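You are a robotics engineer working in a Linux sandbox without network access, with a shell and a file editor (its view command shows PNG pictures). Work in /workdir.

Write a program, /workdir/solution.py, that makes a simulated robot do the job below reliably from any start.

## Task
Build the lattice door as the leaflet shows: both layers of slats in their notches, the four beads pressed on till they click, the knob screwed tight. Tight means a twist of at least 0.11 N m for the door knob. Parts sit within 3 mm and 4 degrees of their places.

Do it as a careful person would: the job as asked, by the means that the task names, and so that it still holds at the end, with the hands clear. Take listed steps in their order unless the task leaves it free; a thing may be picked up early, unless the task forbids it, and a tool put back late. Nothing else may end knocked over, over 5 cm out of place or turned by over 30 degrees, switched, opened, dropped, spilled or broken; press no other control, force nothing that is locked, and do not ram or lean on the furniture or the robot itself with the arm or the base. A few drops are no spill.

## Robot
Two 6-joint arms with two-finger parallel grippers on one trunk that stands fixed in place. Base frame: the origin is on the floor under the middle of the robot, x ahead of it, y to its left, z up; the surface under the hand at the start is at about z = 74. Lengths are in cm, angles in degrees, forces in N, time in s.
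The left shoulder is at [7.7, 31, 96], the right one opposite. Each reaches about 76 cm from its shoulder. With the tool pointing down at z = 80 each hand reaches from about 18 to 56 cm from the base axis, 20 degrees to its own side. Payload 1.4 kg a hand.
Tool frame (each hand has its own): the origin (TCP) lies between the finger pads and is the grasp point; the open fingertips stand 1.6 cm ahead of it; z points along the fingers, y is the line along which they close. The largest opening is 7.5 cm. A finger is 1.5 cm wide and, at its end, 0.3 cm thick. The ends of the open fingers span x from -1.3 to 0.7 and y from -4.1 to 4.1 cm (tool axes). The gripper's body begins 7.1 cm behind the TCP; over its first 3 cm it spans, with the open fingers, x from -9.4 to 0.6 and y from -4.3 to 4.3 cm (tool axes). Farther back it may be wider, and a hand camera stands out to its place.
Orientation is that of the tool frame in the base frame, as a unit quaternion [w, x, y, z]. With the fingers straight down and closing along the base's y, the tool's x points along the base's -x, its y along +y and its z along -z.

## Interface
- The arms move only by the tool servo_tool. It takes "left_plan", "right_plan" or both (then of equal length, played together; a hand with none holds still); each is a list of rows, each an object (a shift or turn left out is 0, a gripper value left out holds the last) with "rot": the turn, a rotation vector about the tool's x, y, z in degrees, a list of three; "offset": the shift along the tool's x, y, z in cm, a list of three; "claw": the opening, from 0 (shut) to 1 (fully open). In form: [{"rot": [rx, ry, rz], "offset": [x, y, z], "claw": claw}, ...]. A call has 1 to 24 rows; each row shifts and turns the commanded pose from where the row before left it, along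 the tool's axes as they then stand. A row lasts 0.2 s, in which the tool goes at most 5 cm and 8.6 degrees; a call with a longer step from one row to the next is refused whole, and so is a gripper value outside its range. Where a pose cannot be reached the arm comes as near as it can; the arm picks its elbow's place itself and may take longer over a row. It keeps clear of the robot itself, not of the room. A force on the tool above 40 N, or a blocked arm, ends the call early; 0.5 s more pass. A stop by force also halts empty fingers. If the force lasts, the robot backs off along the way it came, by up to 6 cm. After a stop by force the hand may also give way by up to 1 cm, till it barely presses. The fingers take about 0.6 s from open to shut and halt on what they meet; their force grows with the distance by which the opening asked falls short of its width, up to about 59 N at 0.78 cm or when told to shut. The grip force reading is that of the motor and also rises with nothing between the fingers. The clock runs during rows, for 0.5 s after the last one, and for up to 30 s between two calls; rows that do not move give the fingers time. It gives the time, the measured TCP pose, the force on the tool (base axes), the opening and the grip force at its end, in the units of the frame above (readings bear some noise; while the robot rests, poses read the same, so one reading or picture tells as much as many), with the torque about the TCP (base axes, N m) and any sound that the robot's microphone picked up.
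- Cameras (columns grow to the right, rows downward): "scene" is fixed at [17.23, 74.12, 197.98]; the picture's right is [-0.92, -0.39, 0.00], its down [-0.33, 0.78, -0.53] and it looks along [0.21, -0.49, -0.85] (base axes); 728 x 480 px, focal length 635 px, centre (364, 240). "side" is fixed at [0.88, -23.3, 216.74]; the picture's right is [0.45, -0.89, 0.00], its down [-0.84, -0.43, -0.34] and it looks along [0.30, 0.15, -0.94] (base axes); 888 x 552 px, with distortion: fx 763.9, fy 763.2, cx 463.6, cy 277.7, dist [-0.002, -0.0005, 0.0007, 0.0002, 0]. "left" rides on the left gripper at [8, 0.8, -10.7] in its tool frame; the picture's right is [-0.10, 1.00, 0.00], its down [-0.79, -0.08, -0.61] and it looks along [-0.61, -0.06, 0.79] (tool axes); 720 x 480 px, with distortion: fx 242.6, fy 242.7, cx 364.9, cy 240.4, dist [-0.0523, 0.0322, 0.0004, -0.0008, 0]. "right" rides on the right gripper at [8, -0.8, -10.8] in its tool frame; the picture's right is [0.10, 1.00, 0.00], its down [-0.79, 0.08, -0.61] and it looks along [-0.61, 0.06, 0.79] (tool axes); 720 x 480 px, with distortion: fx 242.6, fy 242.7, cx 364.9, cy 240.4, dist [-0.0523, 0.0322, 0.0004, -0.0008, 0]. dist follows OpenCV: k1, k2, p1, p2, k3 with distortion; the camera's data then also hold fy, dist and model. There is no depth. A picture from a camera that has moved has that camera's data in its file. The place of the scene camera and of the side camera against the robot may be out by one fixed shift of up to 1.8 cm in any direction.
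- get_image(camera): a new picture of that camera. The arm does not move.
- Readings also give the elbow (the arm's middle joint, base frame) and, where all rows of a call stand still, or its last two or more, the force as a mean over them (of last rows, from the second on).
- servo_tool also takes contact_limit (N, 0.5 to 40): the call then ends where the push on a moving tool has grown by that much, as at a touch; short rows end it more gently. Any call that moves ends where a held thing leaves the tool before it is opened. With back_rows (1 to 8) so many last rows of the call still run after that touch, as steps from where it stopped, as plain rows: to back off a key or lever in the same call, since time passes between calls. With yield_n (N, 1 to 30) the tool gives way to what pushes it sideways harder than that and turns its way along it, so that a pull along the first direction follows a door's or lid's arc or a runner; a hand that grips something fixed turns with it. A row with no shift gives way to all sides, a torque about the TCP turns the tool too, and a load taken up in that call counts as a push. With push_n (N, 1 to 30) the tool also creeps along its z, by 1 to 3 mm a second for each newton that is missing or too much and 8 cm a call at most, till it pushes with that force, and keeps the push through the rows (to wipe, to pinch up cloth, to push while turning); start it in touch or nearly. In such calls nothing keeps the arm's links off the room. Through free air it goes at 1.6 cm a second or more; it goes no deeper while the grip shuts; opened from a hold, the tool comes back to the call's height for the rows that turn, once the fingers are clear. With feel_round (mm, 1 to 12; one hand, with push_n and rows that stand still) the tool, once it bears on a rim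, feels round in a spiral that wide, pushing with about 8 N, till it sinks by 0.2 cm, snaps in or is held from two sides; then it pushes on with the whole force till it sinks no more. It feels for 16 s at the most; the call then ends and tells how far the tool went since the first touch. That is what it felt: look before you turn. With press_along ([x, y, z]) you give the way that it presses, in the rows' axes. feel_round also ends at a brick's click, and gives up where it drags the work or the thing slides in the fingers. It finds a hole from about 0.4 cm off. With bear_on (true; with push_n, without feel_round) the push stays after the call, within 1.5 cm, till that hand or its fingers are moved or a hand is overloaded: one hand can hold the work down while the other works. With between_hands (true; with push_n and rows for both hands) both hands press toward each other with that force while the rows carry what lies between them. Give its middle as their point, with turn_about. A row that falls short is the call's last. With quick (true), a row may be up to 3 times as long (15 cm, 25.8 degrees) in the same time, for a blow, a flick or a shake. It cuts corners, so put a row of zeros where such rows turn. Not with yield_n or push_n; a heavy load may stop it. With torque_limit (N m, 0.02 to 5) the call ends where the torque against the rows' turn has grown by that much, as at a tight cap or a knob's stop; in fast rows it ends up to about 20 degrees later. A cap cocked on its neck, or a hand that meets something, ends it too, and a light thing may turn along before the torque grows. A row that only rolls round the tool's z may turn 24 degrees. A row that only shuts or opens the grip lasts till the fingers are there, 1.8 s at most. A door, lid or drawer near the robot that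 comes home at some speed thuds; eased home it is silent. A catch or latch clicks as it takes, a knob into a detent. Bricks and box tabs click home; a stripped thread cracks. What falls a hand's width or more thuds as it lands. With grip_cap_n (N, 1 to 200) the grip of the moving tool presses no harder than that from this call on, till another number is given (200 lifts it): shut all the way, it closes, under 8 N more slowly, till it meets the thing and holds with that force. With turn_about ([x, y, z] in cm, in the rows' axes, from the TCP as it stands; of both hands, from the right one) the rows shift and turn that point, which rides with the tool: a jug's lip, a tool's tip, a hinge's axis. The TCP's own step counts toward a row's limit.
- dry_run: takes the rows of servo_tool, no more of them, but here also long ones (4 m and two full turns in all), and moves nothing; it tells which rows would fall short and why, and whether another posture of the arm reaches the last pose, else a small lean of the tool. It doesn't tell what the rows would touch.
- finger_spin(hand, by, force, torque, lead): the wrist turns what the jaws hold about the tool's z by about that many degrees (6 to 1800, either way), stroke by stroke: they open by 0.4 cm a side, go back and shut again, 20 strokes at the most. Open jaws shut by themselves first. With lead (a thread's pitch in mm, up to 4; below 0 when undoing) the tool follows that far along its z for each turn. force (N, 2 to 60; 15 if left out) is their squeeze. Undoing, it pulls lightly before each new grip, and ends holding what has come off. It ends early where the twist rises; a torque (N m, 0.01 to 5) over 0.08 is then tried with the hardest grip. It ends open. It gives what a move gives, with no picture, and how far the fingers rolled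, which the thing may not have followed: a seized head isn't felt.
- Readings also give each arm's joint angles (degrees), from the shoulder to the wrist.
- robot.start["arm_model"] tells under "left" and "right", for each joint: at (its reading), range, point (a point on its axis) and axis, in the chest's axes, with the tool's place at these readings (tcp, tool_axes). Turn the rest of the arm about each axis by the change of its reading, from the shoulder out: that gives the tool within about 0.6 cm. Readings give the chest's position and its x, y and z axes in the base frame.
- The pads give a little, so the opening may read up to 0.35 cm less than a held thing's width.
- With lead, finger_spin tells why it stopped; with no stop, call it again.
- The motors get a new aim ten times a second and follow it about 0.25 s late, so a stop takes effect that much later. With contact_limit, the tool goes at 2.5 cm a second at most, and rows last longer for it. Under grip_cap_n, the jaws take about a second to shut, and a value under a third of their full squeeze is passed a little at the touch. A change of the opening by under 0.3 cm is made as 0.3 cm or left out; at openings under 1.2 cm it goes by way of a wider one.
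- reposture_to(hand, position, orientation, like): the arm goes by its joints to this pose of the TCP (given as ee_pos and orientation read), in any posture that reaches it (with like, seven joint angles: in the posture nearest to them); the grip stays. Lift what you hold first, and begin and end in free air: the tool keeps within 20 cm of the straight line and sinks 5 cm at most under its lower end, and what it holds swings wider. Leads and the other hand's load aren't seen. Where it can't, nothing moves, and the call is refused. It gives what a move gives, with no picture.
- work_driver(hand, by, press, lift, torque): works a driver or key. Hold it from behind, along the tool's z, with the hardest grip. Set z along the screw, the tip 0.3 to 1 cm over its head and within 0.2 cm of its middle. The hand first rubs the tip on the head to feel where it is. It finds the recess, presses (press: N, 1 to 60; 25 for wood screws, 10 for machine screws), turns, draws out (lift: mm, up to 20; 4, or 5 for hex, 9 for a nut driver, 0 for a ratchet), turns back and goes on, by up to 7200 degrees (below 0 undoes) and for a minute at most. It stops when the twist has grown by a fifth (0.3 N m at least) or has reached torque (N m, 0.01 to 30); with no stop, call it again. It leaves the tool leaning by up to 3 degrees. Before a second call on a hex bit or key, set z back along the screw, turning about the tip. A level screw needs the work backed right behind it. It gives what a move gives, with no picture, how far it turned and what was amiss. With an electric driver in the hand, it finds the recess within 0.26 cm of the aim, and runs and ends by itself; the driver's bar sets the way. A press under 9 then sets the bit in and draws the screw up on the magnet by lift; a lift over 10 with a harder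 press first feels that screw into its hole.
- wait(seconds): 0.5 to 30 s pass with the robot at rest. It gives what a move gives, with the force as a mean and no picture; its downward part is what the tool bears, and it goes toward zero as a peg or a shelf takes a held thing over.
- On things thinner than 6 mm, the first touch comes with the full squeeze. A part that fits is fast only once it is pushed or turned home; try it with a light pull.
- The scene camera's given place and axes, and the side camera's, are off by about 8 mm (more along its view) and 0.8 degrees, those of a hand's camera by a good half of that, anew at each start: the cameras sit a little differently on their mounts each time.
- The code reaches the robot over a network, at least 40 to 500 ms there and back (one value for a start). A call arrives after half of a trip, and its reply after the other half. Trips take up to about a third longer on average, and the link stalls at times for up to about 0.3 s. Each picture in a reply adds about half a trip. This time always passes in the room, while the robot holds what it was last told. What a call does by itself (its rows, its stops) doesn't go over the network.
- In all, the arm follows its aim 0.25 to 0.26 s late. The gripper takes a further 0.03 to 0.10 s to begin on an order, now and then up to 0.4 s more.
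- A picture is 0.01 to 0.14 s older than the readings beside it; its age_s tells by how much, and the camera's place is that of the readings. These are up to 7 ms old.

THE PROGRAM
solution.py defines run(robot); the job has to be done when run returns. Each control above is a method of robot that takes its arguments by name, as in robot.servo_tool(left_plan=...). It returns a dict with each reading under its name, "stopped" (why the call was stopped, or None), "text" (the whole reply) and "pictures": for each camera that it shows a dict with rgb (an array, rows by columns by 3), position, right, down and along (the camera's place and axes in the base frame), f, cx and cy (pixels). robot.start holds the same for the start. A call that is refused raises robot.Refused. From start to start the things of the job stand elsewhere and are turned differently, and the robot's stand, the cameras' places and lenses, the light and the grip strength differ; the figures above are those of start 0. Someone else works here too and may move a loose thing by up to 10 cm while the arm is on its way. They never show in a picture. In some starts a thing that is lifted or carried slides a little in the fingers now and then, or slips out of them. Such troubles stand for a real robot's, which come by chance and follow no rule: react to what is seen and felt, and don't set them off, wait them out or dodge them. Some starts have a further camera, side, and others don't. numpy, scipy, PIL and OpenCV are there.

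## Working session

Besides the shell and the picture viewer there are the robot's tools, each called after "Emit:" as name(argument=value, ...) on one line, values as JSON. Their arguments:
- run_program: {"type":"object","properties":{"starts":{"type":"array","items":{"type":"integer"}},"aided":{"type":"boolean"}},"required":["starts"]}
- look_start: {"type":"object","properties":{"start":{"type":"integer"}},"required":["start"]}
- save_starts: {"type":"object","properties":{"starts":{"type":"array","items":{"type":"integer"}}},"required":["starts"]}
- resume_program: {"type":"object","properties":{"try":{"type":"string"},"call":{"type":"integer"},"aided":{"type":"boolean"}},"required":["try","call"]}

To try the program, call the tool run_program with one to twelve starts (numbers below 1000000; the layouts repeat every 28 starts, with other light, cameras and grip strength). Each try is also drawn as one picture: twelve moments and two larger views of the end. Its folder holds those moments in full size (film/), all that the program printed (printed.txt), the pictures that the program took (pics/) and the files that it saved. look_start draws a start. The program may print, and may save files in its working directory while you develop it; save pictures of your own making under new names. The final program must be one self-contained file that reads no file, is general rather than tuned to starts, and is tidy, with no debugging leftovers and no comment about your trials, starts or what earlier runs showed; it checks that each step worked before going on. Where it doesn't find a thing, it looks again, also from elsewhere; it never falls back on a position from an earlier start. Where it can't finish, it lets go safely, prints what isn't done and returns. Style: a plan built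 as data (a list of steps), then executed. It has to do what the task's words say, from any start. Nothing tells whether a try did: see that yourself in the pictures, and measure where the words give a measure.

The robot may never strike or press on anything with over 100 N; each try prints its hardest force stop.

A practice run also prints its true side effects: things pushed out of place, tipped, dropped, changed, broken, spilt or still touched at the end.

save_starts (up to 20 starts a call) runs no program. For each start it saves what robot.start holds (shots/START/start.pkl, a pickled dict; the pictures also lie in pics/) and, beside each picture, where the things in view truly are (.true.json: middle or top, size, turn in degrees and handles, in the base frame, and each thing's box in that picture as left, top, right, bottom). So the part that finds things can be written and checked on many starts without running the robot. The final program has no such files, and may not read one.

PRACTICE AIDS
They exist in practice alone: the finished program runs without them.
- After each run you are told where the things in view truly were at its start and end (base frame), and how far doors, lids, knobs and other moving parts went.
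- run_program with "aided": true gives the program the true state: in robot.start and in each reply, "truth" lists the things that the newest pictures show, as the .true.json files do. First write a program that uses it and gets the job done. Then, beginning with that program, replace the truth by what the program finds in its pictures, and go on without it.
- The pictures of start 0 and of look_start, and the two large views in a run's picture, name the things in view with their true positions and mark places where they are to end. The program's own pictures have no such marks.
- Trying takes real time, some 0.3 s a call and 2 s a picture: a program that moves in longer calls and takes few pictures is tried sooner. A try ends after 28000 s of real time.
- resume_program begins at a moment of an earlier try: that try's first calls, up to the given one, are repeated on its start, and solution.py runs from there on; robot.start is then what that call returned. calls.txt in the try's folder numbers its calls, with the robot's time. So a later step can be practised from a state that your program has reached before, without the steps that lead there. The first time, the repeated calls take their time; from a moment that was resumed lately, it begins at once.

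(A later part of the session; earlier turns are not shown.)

View /workdir/v/lay.png

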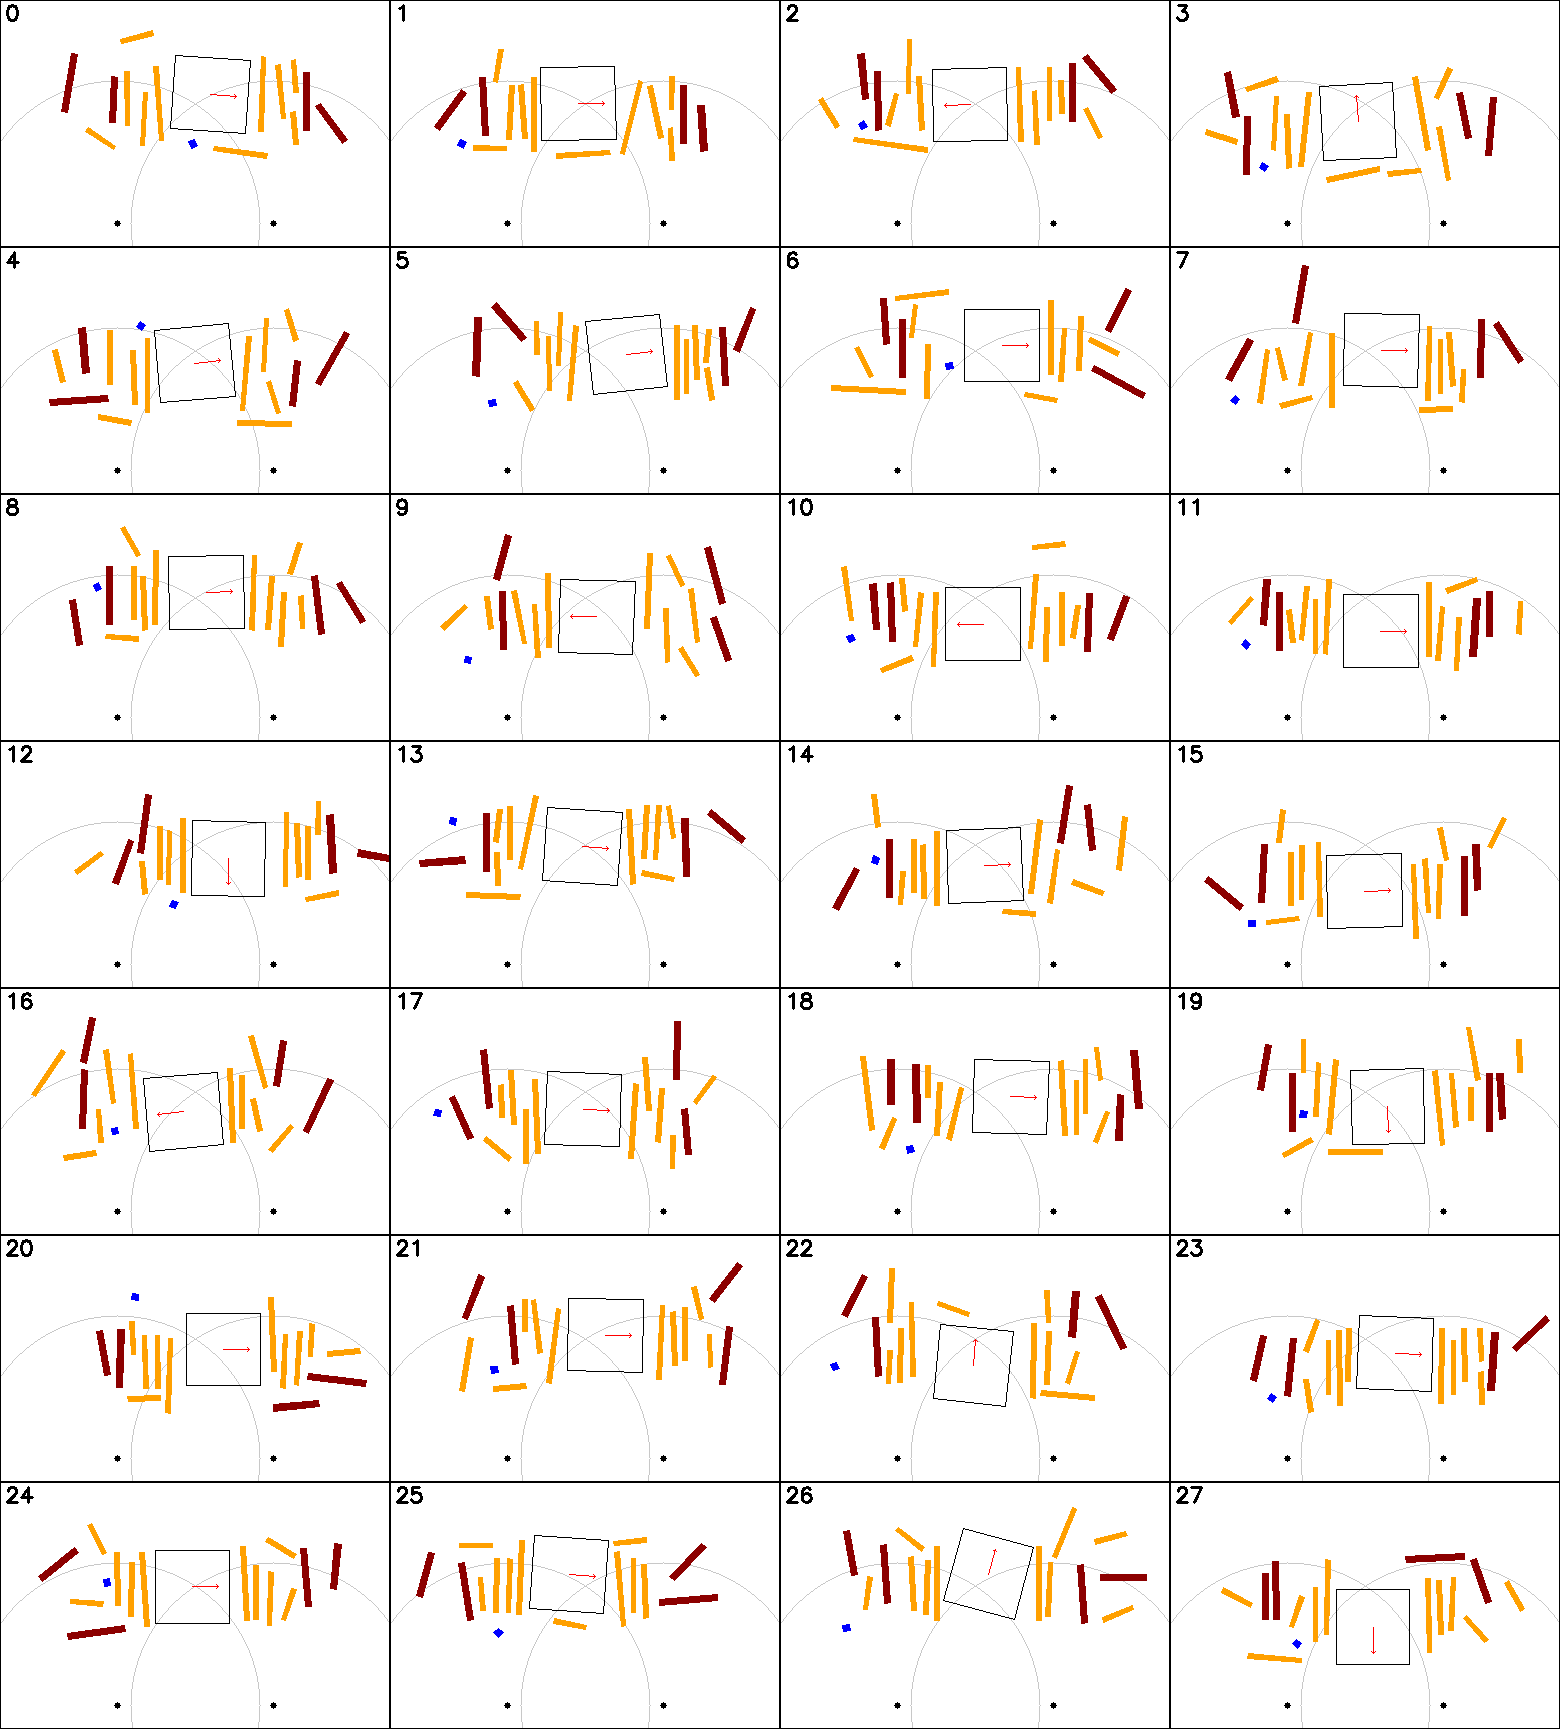

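View /workdir/v/sc1.png

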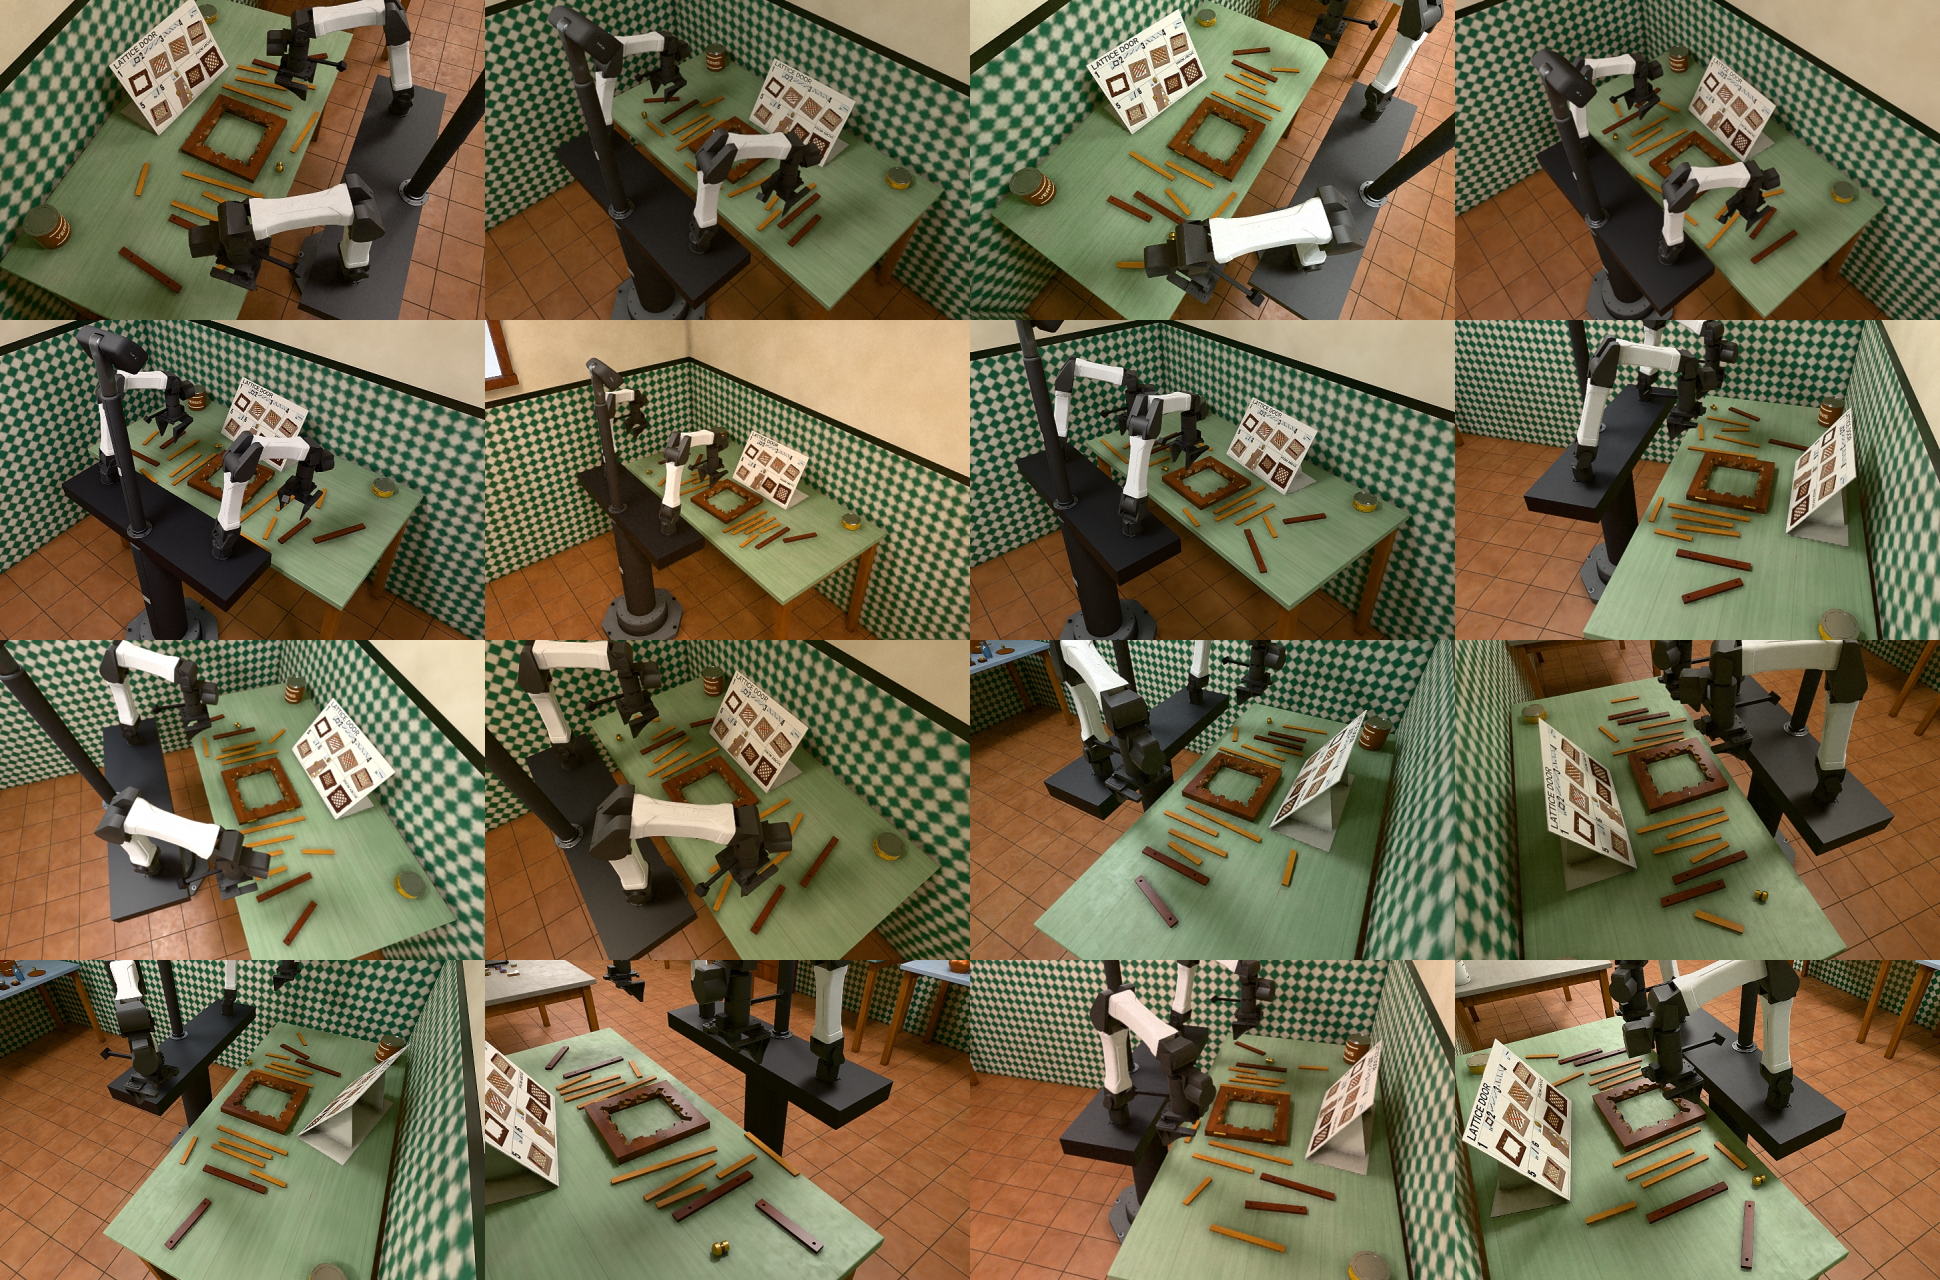

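View /workdir/v/leaf.png

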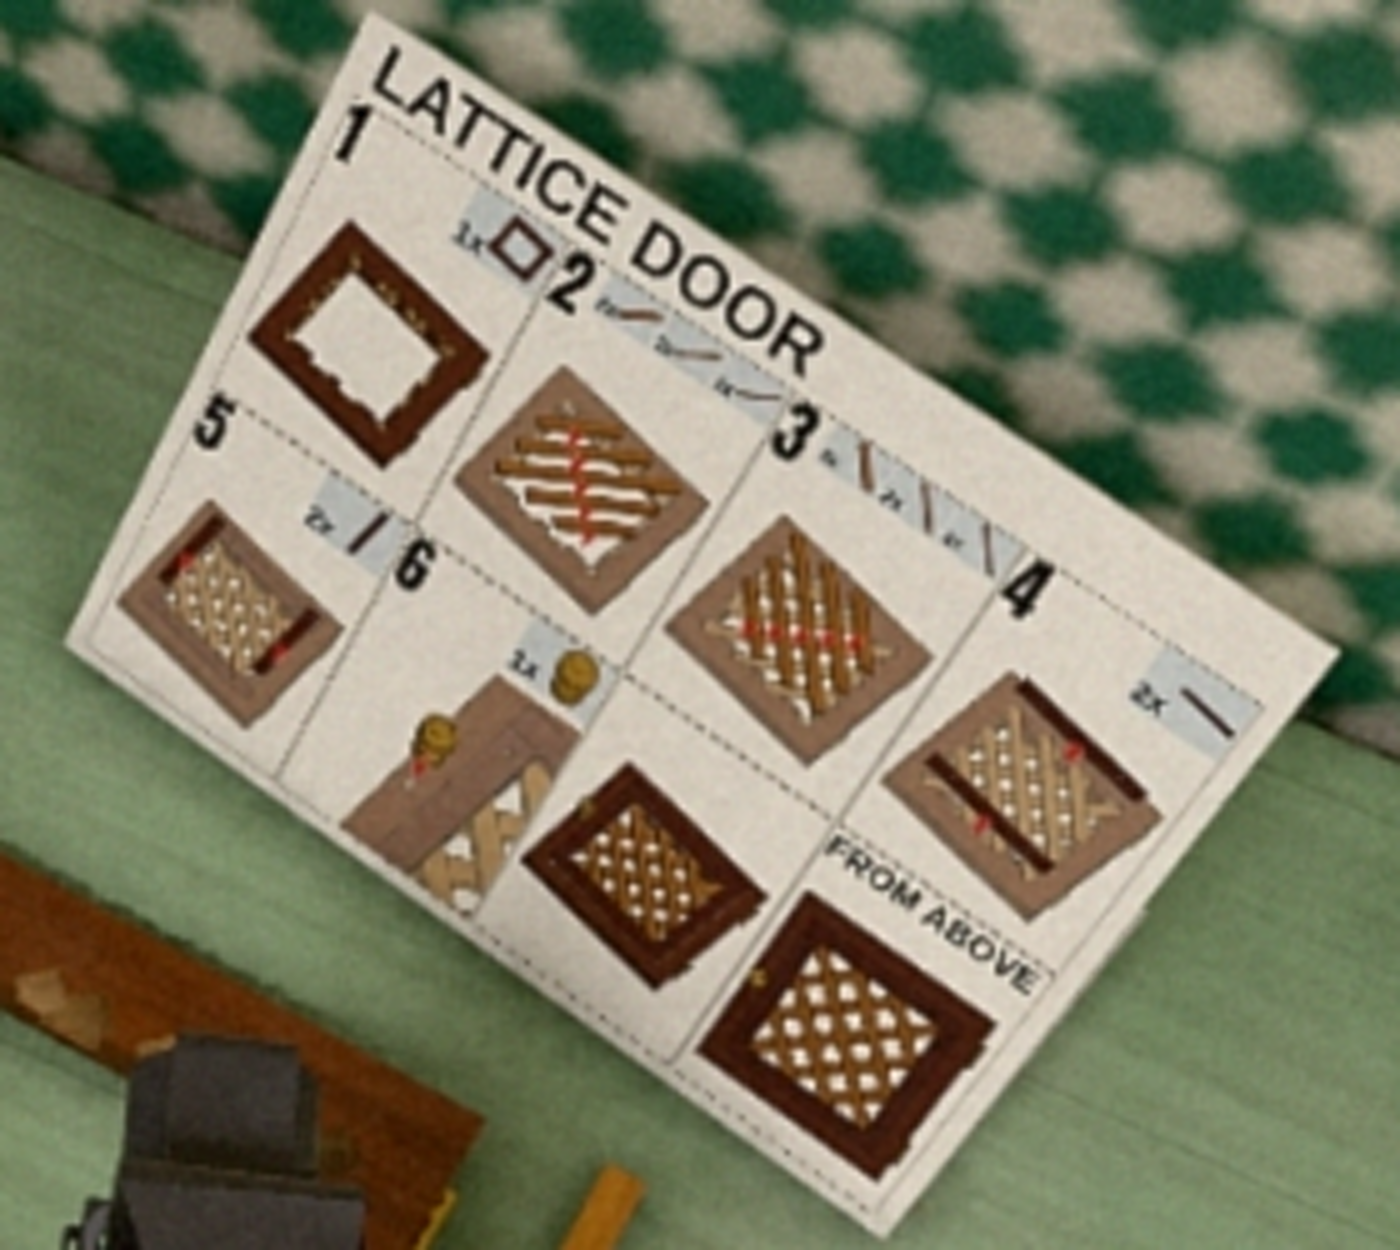

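```bash
cd /workdir; mkdir -p exp; cat > exp/base0.py <<'E'
import numpy as np, cv2, pickle, time
from scipy.spatial.transform import Rotation as Rot
np.set_printoptions(precision=2,suppress=True,linewidth=200)
def rotv(v): return Rot.from_rotvec(np.radians(v)).as_matrix()
def logr(R): return np.degrees(Rot.from_matrix(R).as_rotvec())
def quat(q): return Rot.from_quat([q[1],q[2],q[3],q[0]]).as_matrix()
DOWN=np.diag([-1.,1,-1])
def down(yaw,tilt=0,tdir=0):
    a=np.radians(tdir)
    return rotv(np.array([np.sin(a),-np.cos(a),0])*tilt)@rotv([0,0,yaw])@DOWN
class Arm:
    def __init__(s,robot,h):
        s.r=robot;s.h=h;s.upd(robot.start);s.cp=s.p.copy();s.cR=s.R.copy()
    def upd(s,d):
        s.d=d;s.p=np.array(d[s.h+'_ee_pos']);s.R=quat(d[s.h+'_orientation']);s.q=np.array(d[s.h+'_joint angles']);s.f=np.array(d[s.h+'_ft_force'])
    def rows(s,p,R,step=3.5,rstep=7,claw=None):
        rv=logr(s.cR.T@R);n=int(max(1,np.ceil(np.linalg.norm(p-s.cp)/step),np.ceil(np.linalg.norm(rv)/rstep)))
        dp=(p-s.cp)/n;out=[]
        for i in range(n):
            r={'offset':list(map(float,s.cR.T@dp)),'rot':list(map(float,rv/n))}
            if claw is not None:r['claw']=claw
            out.append(r);s.cp=s.cp+dp;s.cR=s.cR@rotv(rv/n)
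        return out
    def go(s,p,R=None,hold=1,step=3.5,rstep=7,claw=None,**kw):
        rows=s.rows(np.array(p,float),s.cR if R is None else R,step,rstep,claw)+[{'offset':[0,0,0]}]*hold
        for i in range(0,len(rows),24):
            t=time.time()
            d=s.r.servo_tool(**{s.h+'_plan':rows[i:i+24]},**kw);s.upd(d)
            print(s.h,'t',d['time_s'],'cmd',s.cp,'err',s.p-s.cp,'rerr',logr(s.R@s.cR.T),'f',s.f,'w',d[s.h+'_width'],'stop',d['stopped'],list(d.get('pictures',{})),'real %.1f'%(time.time()-t))
        return d
LOG=[]
def snap(robot,cam):
    t=time.time()
    d=robot.get_image(camera=cam);LOG.append(d);print('pic',len(LOG)-1,cam,'real %.1f'%(time.time()-t))
    return d
def save(): pickle.dump(LOG,open('log.pkl','wb'))
E
cat > exp/e1.py <<'E'
def run(robot):
    print([m for m in dir(robot) if not m.startswith('_')])
    LOG.append(robot.start)
    a=Arm(robot,'right')
    d=a.go(a.cp);print(d['text']);print(d.keys())
    a.go(a.cp);a.go(a.cp)
    fr=[t for t in robot.start['truth'] if t['name']=='door frame'][0] if isinstance(robot.start['truth'],list) else None
    print(robot.start['truth'])
    c=np.array(fr['centre'][:2])
    for dx,dy,z,yaw in [(6,0,96,0),(4,0,88,0),(-5,0,82,0),(-5,-9,82,0),(-5,9,82,0),(6,9,82,0),(6,0,82,0),(6,-9,82,0),(0,-3,82,90),(0,9,82,90),(0,0,86,45),(0,0,86,-45),(0,-9,82,-80)]:
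        a.go([c[0]+dx,c[1]+dy,z],down(yaw))
        d=snap(robot,'right')
    print(d['text'])
    a.go([c[0],c[1],90],down(0))
    # small step response
    for k in range(3):
        for sgn in (1,-1):
            for i in range(6):
                v=np.zeros(3);v[k]=0.15*sgn
                a.go(a.cp+v,hold=0)
    print(robot.dry_run(right_plan=[{'offset':[-25,0,10]}]))
    save()
E
cat exp/base0.py exp/e1.py > solution.py
```

```text
(no output)
```

Emit:
run_program(starts=[10], aided=true)

```text
start 10: the program ran to its end; ended at 73 s after 67 calls; force stops 0; side effects: none; picture: runs/004_start10/film.png
truly, at the start (base frame, cm): door frame middle [42.0, -3.1, 75.8], turned 90.0 degrees; long slat middle [39.9, 15.5, 74.4], turned -2.0 degrees; medium slat middle [43.6, 21.8, 74.4], turned -6.0 degrees; medium slat middle [53.6, 49.0, 74.4], turned -172.0 degrees; short slat middle [26.6, 30.0, 74.4], turned 112.0 degrees; short slat middle [53.2, 27.5, 74.4], turned 6.0 degrees; long slat middle [46.8, -22.4, 74.4], turned -4.0 degrees; medium slat middle [37.9, -27.5, 74.4], turned -1.0 degrees; medium slat middle [44.0, -33.5, 74.4], turned 0.0 degrees; short slat middle [42.9, -38.7, 74.4], turned 171.0 degrees; short slat middle [72.1, -28.4, 74.4], turned -84.0 degrees; long bead middle [46.6, 32.2, 74.5], turned 2.0 degrees; short bead middle [48.6, 38.6, 74.5], turned -86.0 degrees; long bead middle [42.6, -43.7, 74.5], turned -2.0 degrees; short bead middle [44.3, -55.2, 74.5], turned 70.0 degrees; door knob middle [36.5, 47.8, 75.2], turned 114.0 degrees
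truly, at the end (base frame, cm): door frame middle [42.0, -3.1, 75.8], turned 90.0 degrees; long slat middle [39.9, 15.5, 74.4], turned -2.0 degrees; medium slat middle [43.6, 21.8, 74.4], turned -6.0 degrees; medium slat middle [53.6, 49.0, 74.4], turned -172.0 degrees; short slat middle [26.6, 30.0, 74.4], turned 112.0 degrees; short slat middle [53.2, 27.5, 74.4], turned 6.0 degrees; long slat middle [46.8, -22.4, 74.4], turned -4.0 degrees; medium slat middle [37.9, -27.5, 74.4], turned -1.0 degrees; medium slat middle [44.0, -33.5, 74.4], turned 0.0 degrees; short slat middle [42.9, -38.7, 74.4], turned 171.0 degrees; short slat middle [72.1, -28.4, 74.4], turned -84.0 degrees; long bead middle [46.6, 32.2, 74.5], turned 2.0 degrees; short bead middle [48.6, 38.6, 74.5], turned -86.0 degrees; long bead middle [42.6, -43.7, 74.5], turned -2.0 degrees; short bead middle [44.3, -55.2, 74.5], turned 70.0 degrees; door knob middle [36.5, 47.8, 75.2], turned 114.0 degrees
: 'right hand would fall short: row 1 (row 1: joint 4 at its end (1 is at the shoulder); short by 12.7 cm and 0.0 degrees; no clear posture reaches the last pose from here)', 'right hand would fall short': 'row 1 (row 1: joint 4 at its end (1 is at the shoulder); short by 12.7 cm and 0.0 degrees; no clear posture reaches the last pose from here)', 'truth': [{'name': 'door frame', 'centre': [42.0, -3.1, 75.8], 'size': [28.7, 28.0, 3.5], 'yaw': 90.0, 'tilt': 0, 'foot_top_z': [74.0, 77.5]}, {'name': 'long slat', 'centre': [39.9, 15.5, 74.4], 'size': [28.6, 1.8, 0.9], 'yaw': -2.0, 'tilt': 0, 'foot_top_z': [74.0, 74.9]}, {'name': 'medium slat', 'centre': [43.6, 21.8, 74.4], 'size': [20.6, 1.8, 0.9], 'yaw': -6.0, 'tilt': 0, 'foot_top_z': [74.0, 74.9]}, {'name': 'medium slat', 'centre': [53.6, 49.0, 74.4], 'size':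 [20.6, 1.8, 0.9], 'yaw': -172.0, 'tilt': 0, 'foot_top_z': [74.0, 74.9]}, {'name': 'short slat', 'centre': [26.6, 30.0, 74.4], 'size': [12.6, 1.8, 0.9], 'yaw': 112.0, 'tilt': 0, 'foot_top_z': [74.0, 74.9]}, {'name': 'short slat', 'centre': [53.2, 27.5, 74.4], 'size': [12.6, 1.8, 0.9], 'yaw': 6.0, 'tilt': 0, 'foot_top_z': [74.0, 74.9]}, {'name': 'long slat', 'centre': [46.8, -22.4, 74.4], 'size': [28.6, 1.8, 0.9], 'yaw': -4.0, 'tilt': 0, 'foot_top_z': [74.0, 74.9]}, {'name': 'medium slat', 'centre': [37.9, -27.5, 74.4], 'size': [20.6, 1.8, 0.9], 'yaw': -1.0, 'tilt': 0, 'foot_top_z': [74.0, 74.9]}, {'name': 'medium slat', 'centre': [44.0, -33.5, 74.4], 'size': [20.6, 1.8, 0.9], 'yaw': 0.0, 'tilt': 0, 'foot_top_z': [74.0, 74.9]}, {'name': 'short slat', 'centre': [42.9, -38.7, 74.4], 'size': [12.6, 1.8, 0.9], 'yaw': 171.0, 'tilt': 0, 'foot_top_z': [74.0, 74.9]}, {'name': 'short slat', 'centre': [72.1, -28.4, 74.4], 'size': [12.6, 1.8, 0.9], 'yaw': -84.0, 'tilt': 0, 'foot_top_z': [74.0, 74.9]}, {'name': 'long bead', 'centre': [46.6, 32.2, 74.5], 'size': [22.4, 2.4, 1.0], 'yaw': 2.0, 'tilt': 0, 'foot_top_z': [74.0, 75.0]}, {'name': 'short bead', 'centre': [48.6, 38.6, 74.5], 'size': [2.4, 17.5, 1.0], 'yaw': -86.0, 'tilt': 0, 'foot_top_z': [74.0, 75.0]}, {'name': 'long bead', 'centre': [42.6, -43.7, 74.5], 'size': [22.4, 2.4, 1.0], 'yaw': -2.0, 'tilt': 0, 'foot_top_z': [74.0, 75.0]}, {'name': 'short bead', 'centre': [44.3, -55.2, 74.5], 'size': [2.4, 17.5, 1.0], 'yaw': 70.0, 'tilt': 0, 'foot_top_z': [74.0, 75.0]}, {'name': 'door knob', 'centre': [36.5, 47.8, 75.2], 'size': [2.5, 2.5, 3.3], 'yaw': 114.0, 'tilt': 84, 'foot_top_z': [73.8, 76.6]}], 'pictures': {}}
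```

```bash
cd /workdir; ls runs/004_start10 runs/004_start10/pics; cut -c1-260 runs/004_start10/printed.txt | head -130
```

```text
runs/004_start10:
calls.txt
film
film.png
log.pkl
pics
printed.txt
solution.py

runs/004_start10/pics:
000_left.json
000_left.png
000_right.json
000_right.png
000_scene.json
000_scene.png
000_side.json
000_side.png
006_right.json
006_right.png
008_right.json
008_right.png
010_right.json
010_right.png
013_right.json
013_right.png
015_right.json
015_right.png
017_right.json
017_right.png
020_right.json
020_right.png
022_right.json
022_right.png
025_right.json
025_right.png
027_right.json
027_right.png
029_right.json
029_right.png
032_right.json
032_right.png
034_right.json
034_right.png
['Refused', 'start']
right t 1.1 cmd [ 28.93 -41.58  95.99] err [-0.02 -0.02  0.  ] rerr [0. 0. 0.] f [-1.   0.8  0.4] w 7.5 stop None [] real 0.5
time_s: 1.1
left_ee_pos: [32.76, 21.93, 96.45]
left_orientation: [0.0, -0.001, 1.0, -0.003]
left_ft_force: [0.1, 0.7, -0.1]
left_mean force: [0.18, -0.17, -0.27]
left_ft_torque: [0.0, -0.02, 0.01]
left_width: 7.5
left_finger_force: 0.1
left_joint angles: [14.3, 10.9, 0.0, 96.2, 72.9, 89.7, 14.4]
left_elbow: [12.79, 28.31, 121.9]
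right_ee_pos: [28.91, -41.6, 95.99]
right_orientation: [-0.003, 0.0, 1.0, -0.004]
right_ft_force: [-1.0, 0.8, 0.4]
right_mean force: [0.25, -0.13, 0.15]
right_ft_torque: [0.0, -0.01, -0.02]
right_width: 7.5
right_finger_force: 0.1
right_joint angles: [-22.6, 5.7, 0.0, 103.3, 71.2, 90.6, -22.7]
right_elbow: [10.3, -31.82, 122.3]
right joints allow a turn about the tool's z of: [150.0, -100.0]
chest position: [-0.01, -0.01, 96.02]
chest axes: [[1.0, 0.0, 0.0], [0.0, 1.0, 0.0], [0.0, 0.0, 1.0]]
dict_keys(['stopped', 'text', 'time_s', 'left_ee_pos', 'left_orientation', 'left_ft_force', 'left_mean force', 'left_ft_torque', 'left_width', 'left_finger_force', 'left_joint angles', 'left_elbow', 'right_ee_pos', 'right_orientation', 'right_ft_force', 'right
right t 2.2 cmd [ 28.93 -41.58  95.99] err [-0.02 -0.02  0.  ] rerr [0. 0. 0.] f [-0.3 -0.4  0.9] w 7.5 stop None [] real 0.5
right t 3.4 cmd [ 28.93 -41.58  95.99] err [-0.02 -0.02  0.  ] rerr [0. 0. 0.] f [0.3 0.  0.2] w 7.5 stop None [] real 0.6
[{'name': 'door frame', 'centre': [42.0, -3.1, 75.8], 'size': [28.7, 28.0, 3.5], 'yaw': 90.0, 'tilt': 0, 'foot_top_z': [74.0, 77.5]}, {'name': 'long slat', 'centre': [39.9, 15.5, 74.4], 'size': [28.6, 1.8, 0.9], 'yaw': -2.0, 'tilt': 0, 'foot_top_z': [74.0, 74.
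right t 6.3 cmd [48.  -3.1 96. ] err [-3.21 -8.36 -0.52] rerr [ 1.61 -3.44 -0.  ] f [9.3 3.8 1. ] w 7.5 stop None [] real 1.2
pic 1 right real 1.2
right t 8.2 cmd [46.  -3.1 88. ] err [-4.55 -8.91 -0.5 ] rerr [ 0.    0.11 -0.  ] f [ 2.6  0.9 -0.2] w 7.5 stop None [] real 0.7
pic 2 right real 0.8
right t 10.2 cmd [37.  -3.1 82. ] err [-4.54 -9.   -0.38] rerr [ 0.11  0.11 -0.11] f [ 1.6  1.4 -0.7] w 7.5 stop None [] real 0.7
pic 3 right real 0.8
right t 12.1 cmd [ 37.  -12.1  82. ] err [-4.63 -8.89 -0.32] rerr [ 0.    0.   -0.23] f [ 1.9  0.4 -0.1] w 7.5 stop None [] real 0.8
pic 4 right real 0.9
right t 14.6 cmd [37.   5.9 82. ] err [-4.55 -8.83 -0.  ] rerr [ 0.69 -0.34 -0.  ] f [-1.1 -1.  -0.1] w 7.5 stop None [] real 1.0
pic 5 right real 0.9
right t 16.8 cmd [48.   5.9 82. ] err [-4.44 -8.69  0.03] rerr [ 0.57 -0.57 -0.11] f [-4.9 -3.8 -0.9] w 7.5 stop None [] real 0.7
pic 6 right real 0.8
right t 18.7 cmd [48.  -3.1 82. ] err [-4.65 -8.96 -0.35] rerr [ 0.    0.   -0.23] f [2.4 1.6 0. ] w 7.5 stop None [] real 0.6
pic 7 right real 0.9
right t 20.5 cmd [ 48.  -12.1  82. ] err [-4.71 -8.96 -0.38] rerr [-0.11  0.11 -0.23] f [3.  0.6 0.2] w 7.5 stop None [] real 0.7
pic 8 right real 0.8
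right t 24.4 cmd [42.  -6.1 82. ] err [-4.59 -9.03 -0.38] rerr [ 0.16 -0.   -0.4 ] f [2.  0.8 0. ] w 7.5 stop None [] real 1.4
pic 9 right real 0.9
right t 26.4 cmd [42.   5.9 82. ] err [-4.57 -8.92 -0.03] rerr [ 0.32 -0.16  0.  ] f [-2.2 -2.3 -0.5] w 7.5 stop None [] real 0.7
pic 10 right real 0.8
right t 29.1 cmd [42.  -3.1 86. ] err [-4.62 -8.99 -0.37] rerr [-0.11 -0.04  0.28] f [-0.7 -0.1 -0.5] w 7.5 stop None [] real 1.0
pic 11 right real 0.9
right t 33.0 cmd [42.  -3.1 86. ] err [-4.58 -8.93 -0.3 ] rerr [-0.09 -0.21  0.23] f [ 3.2  1.3 -0.9] w 7.5 stop None [] real 1.4
pic 12 right real 1.0
right t 35.2 cmd [ 42.  -12.1  82. ] err [-4.64 -8.95 -0.39] rerr [ 0.01 -0.16  0.14] f [ 1.4  1.3 -1.5] w 7.5 stop None [] real 0.8
pic 13 right real 1.2
taken
right t 38.9 cmd [42.  -3.1 90. ] err [-4.55 -9.   -0.09] rerr [ 0.11 -0.34 -0.23] f [-5.8 -3.4 -1.8] w 7.5 stop None [] real 1.3
right t 39.8 cmd [42.15 -3.1  90.  ] err [-4.55 -9.03 -0.08] rerr [ 0.11 -0.34 -0.23] f [-2.1 -0.7 -0.5] w 7.5 stop None [] real 0.7
right t 40.8 cmd [42.3 -3.1 90. ] err [-4.61 -9.   -0.13] rerr [ 0.11 -0.34 -0.23] f [-2.7 -1.  -0.6] w 7.5 stop None [] real 0.4
right t 41.7 cmd [42.45 -3.1  90.  ] err [-4.64 -9.   -0.04] rerr [ 0.11 -0.34 -0.23] f [-2.4 -1.1 -0.8] w 7.5 stop None [] real 0.4
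right t 42.6 cmd [42.6 -3.1 90. ] err [-4.58 -8.93 -0.03] rerr [ 0.23 -0.34 -0.11] f [1.3 0.3 1.9] w 7.5 stop None [] real 0.4
right t 43.5 cmd [42.75 -3.1  90.  ] err [-4.64 -8.95 -0.06] rerr [ 0.11 -0.23 -0.11] f [-2.1 -0.9  0. ] w 7.5 stop None [] real 0.4
right t 44.5 cmd [42.9 -3.1 90. ] err [-4.63 -8.94 -0.06] rerr [ 0.11 -0.23 -0.11] f [-8.2 -3.  -0.8] w 7.5 stop None [] real 0.4
right t 45.4 cmd [42.75 -3.1  90.  ] err [-4.58 -8.91 -0.11] rerr [ 0.11 -0.23 -0.11] f [6.7 4.1 0.3] w 7.5 stop None [] real 0.6
right t 46.3 cmd [42.6 -3.1 90. ] err [-4.53 -8.92 -0.23] rerr [ 0.    0.   -0.11] f [2.9 1.3 0.7] w 7.5 stop None [] real 0.4
right t 47.2 cmd [42.45 -3.1  90.  ] err [-4.56 -9.04 -0.3 ] rerr [ 0.   -0.11 -0.11] f [ 7.1  3.3 -0.7] w 7.5 stop None [] real 0.4
right t 48.2 cmd [42.3 -3.1 90. ] err [-4.64 -9.04 -0.39] rerr [-0.11  0.11 -0.  ] f [-3.3 -2.3 -1.9] w 7.5 stop None [] real 0.4
right t 49.1 cmd [42.15 -3.1  90.  ] err [-4.52 -8.99 -0.35] rerr [ 0.   -0.11  0.11] f [1.8 1.2 0.6] w 7.5 stop None [] real 0.4
right t 50.0 cmd [42.  -3.1 90. ] err [-4.53 -9.04 -0.38] rerr [ 0.   -0.11  0.11] f [2.8 1.3 0. ] w 7.5 stop None [] real 0.5
right t 51.0 cmd [42.   -2.95 90.  ] err [-4.6  -9.09 -0.38] rerr [0.   0.   0.11] f [ 1.1 -0.9  0.2] w 7.5 stop None [] real 0.6
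right t 51.9 cmd [42.  -2.8 90. ] err [-4.67 -9.11 -0.4 ] rerr [0.   0.   0.11] f [-0.7 -0.8 -1.3] w 7.5 stop None [] real 0.4
right t 52.8 cmd [42.   -2.65 90.  ] err [-4.59 -9.11 -0.3 ] rerr [ 0.11 -0.23  0.11] f [-0.6 -0.8 -0.1] w 7.5 stop None [] real 0.4
right t 53.8 cmd [42.  -2.5 90. ] err [-4.5  -9.09 -0.17] rerr [ 0.23 -0.46  0.11] f [-0.9 -0.8  0.1] w 7.5 stop None [] real 0.4
right t 54.7 cmd [42.   -2.35 90.  ] err [-4.53 -9.01 -0.1 ] rerr [ 0.23 -0.46  0.11] f [-1.7 -0.5 -0.4] w 7.5 stop None [] real 0.4
right t 55.6 cmd [42.  -2.2 90. ] err [-4.51 -9.05 -0.13] rerr [ 0.34 -0.46  0.11] f [-1.3 -1.  -0.1] w 7.5 stop None [] real 0.3
right t 56.6 cmd [42.   -2.35 90.  ] err [-4.51 -8.96 -0.07] rerr [ 0.34 -0.57  0.11] f [5.4 2.9 0.5] w 7.5 stop None [] real 0.6
right t 57.5 cmd [42.  -2.5 90. ] err [-4.53 -8.93 -0.14] rerr [ 0.23 -0.46 -0.  ] f [0.5 0.9 0.4] w 7.5 stop None [] real 0.4
right t 58.4 cmd [42.   -2.65 90.  ] err [-4.54 -8.81 -0.16] rerr [ 0.23 -0.34 -0.  ] f [1.1 0.8 1. ] w 7.5 stop None [] real 0.4
right t 59.3 cmd [42.  -2.8 90. ] err [-4.54 -8.86 -0.24] rerr [ 0.11 -0.23 -0.  ] f [3.1 0.9 0.7] w 7.5 stop None [] real 0.4
right t 60.2 cmd [42.   -2.95 90.  ] err [-4.57 -8.86 -0.26] rerr [ 0.   -0.11 -0.  ] f [ 1.6  0.8 -0.9] w 7.5 stop None [] real 0.3
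right t 61.1 cmd [42.  -3.1 90. ] err [-4.63 -8.86 -0.32] rerr [ 0.   -0.11 -0.  ] f [1.9 1.2 0.7] w 7.5 stop None [] real 0.3
right t 62.1 cmd [42.   -3.1  90.15] err [-4.67 -8.88 -0.43] rerr [ 0.  0. -0.] f [ 0.   0.9 -0.8] w 7.5 stop None [] real 0.6
right t 63.1 cmd [42.  -3.1 90.3] err [-4.65 -8.88 -0.43] rerr [ 0.  0. -0.] f [-1.   0.5 -1. ] w 7.5 stop None [] real 0.5
right t 64.0 cmd [42.   -3.1  90.45] err [-4.67 -8.9  -0.45] rerr [ 0.   -0.11 -0.  ] f [-0.3  0.8 -0.6] w 7.5 stop None [] real 0.5
right t 64.9 cmd [42.  -3.1 90.6] err [-4.64 -8.88 -0.45] rerr [ 0.   -0.11 -0.  ] f [-0.2  0.1 -1.2] w 7.5 stop None [] real 0.4
right t 65.8 cmd [42.   -3.1  90.75] err [-4.71 -8.89 -0.48] rerr [ 0.  0. -0.] f [-0.1 -0.3 -0.6] w 7.5 stop None [] real 0.4
right t 66.8 cmd [42.  -3.1 90.9] err [-4.64 -8.89 -0.46] rerr [ 0.  0. -0.] f [ 0.4  0.5 -0.7] w 7.5 stop None [] real 0.4
right t 67.7 cmd [42.   -3.1  90.75] err [-4.64 -8.78 -0.36] rerr [ 0.11 -0.23  0.11] f [1.7 1.4 1.4] w 7.5 stop None [] real 0.6
right t 68.6 cmd [42.  -3.1 90.6] err [-4.61 -8.88 -0.27] rerr [ 0.11 -0.23 -0.  ] f [2.  1.8 0.6] w 7.5 stop None [] real 0.4
right t 69.5 cmd [42.   -3.1  90.45] err [-4.59 -8.84 -0.19] rerr [ 0.11 -0.34 -0.  ] f [0.7 0.2 0.2] w 7.5 stop None [] real 0.5
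right t 70.5 cmd [42.  -3.1 90.3] err [-4.57 -8.88 -0.11] rerr [ 0.11 -0.34 -0.  ] f [0.4 0.3 1.4] w 7.5 stop None [] real 0.5
right t 71.5 cmd [42.   -3.1  90.15] err [-4.56 -8.86 -0.09] rerr [ 0.11 -0.34 -0.  ] f [0.6 0.3 0.4] w 7.5 stop None [] real 0.4
right t 72.5 cmd [42.  -3.1 90. ] err [-4.55 -8.86 -0.02] rerr [ 0.23 -0.34 -0.  ] f [-0.4  0.6  1.3] w 7.5 stop None [] real 0.4
{'stopped': None, 'text': 'right hand would fall short: row 1 (row 1: joint 4 at its end (1 is at the shoulder); short by 12.7 cm and 0.0 degrees; no clear posture reaches the last pose from here)', 'right hand would fall short': 'row 1 (row 1: joint 4 at its 
```

View /workdir/runs/004_start10/film.png

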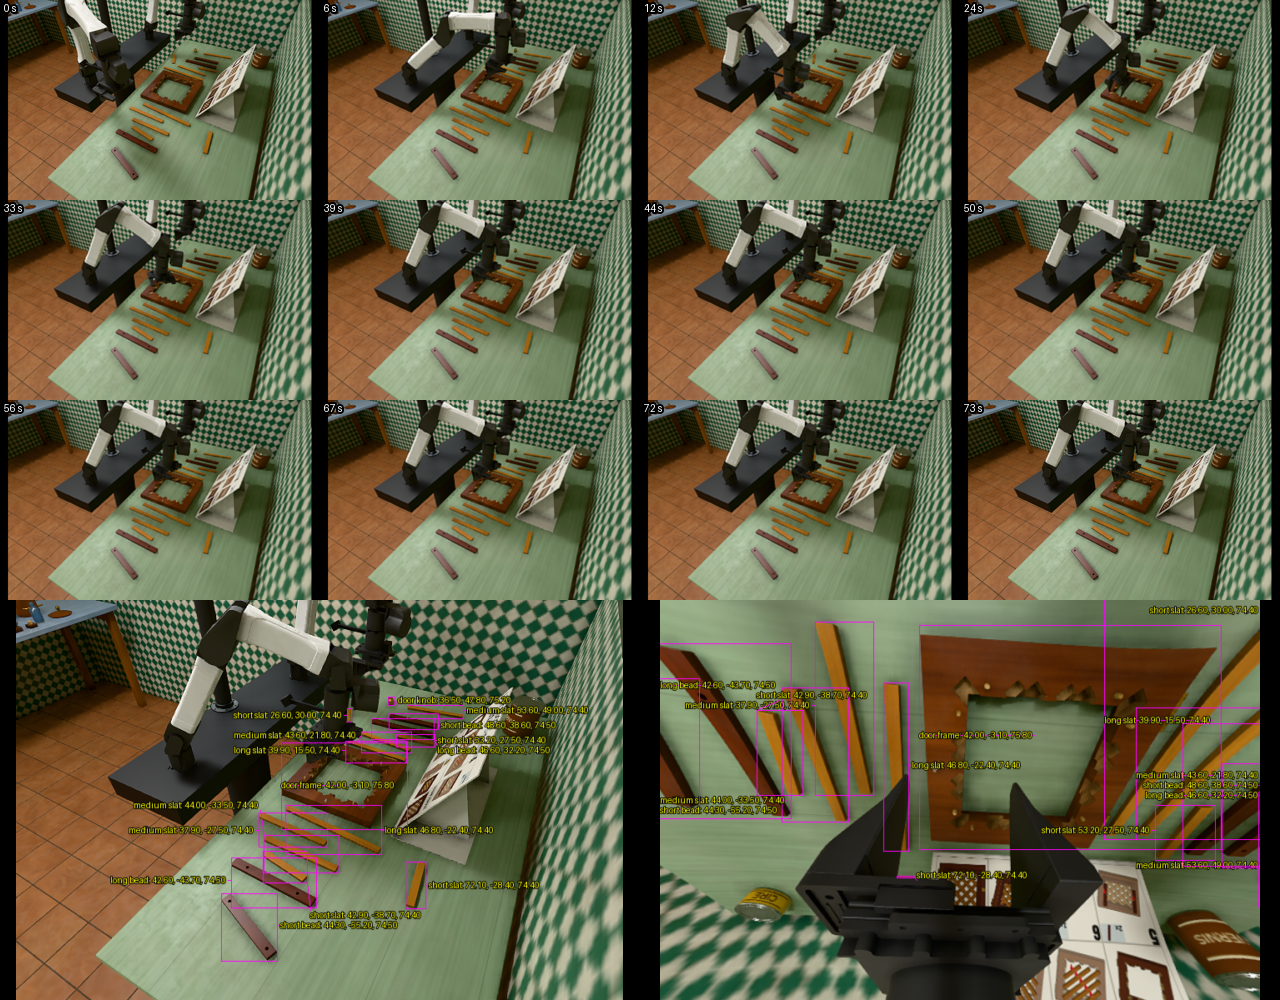

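```bash
cd /workdir; cat runs/004_start10/calls.txt | head -12 | cut -c1-300; cat > tools/mont.py <<'E'
import sys,cv2,numpy as np
# mont.py out cols scale files...
out,cols,sc=sys.argv[1],int(sys.argv[2]),float(sys.argv[3])
ims=[]
for f in sys.argv[4:]:
    crop=None
    if '@' in f: f,c=f.split('@');crop=list(map(int,c.split(',')))
    im=cv2.imread(f)
    if crop: im=im[crop[1]:crop[3],crop[0]:crop[2]]
    im=cv2.resize(im,None,fx=sc,fy=sc,interpolation=cv2.INTER_CUBIC if sc>1 else cv2.INTER_AREA)
    cv2.putText(im,f.split('/')[-1][:-4],(3,14),0,0.5,(255,255,255),1)
    ims.append(im)
h=max(i.shape[0] for i in ims);w=max(i.shape[1] for i in ims)
ims=[cv2.copyMakeBorder(i,0,h-i.shape[0],0,w-i.shape[1],0) for i in ims]
while len(ims)%cols: ims.append(np.zeros_like(ims[0]))
cv2.imwrite(out,np.vstack([np.hstack(ims[i:i+cols]) for i in range(0,len(ims),cols)]))
E
P=runs/004_start10/pics; python3 tools/mont.py v/a.png 2 1 $P/008_right.png $P/015_right.png $P/017_right.png $P/027_right.png $P/029_right.png $P/025_right.png
```

```text
1 1.1 s servo_tool
2 2.2 s servo_tool
3 3.4 s servo_tool
4 6.3 s servo_tool
5 6.5 s get_image
6 8.2 s servo_tool
7 8.4 s get_image
8 10.2 s servo_tool
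9 10.5 s get_image
10 12.1 s servo_tool
11 12.3 s get_image
12 14.6 s servo_tool
```

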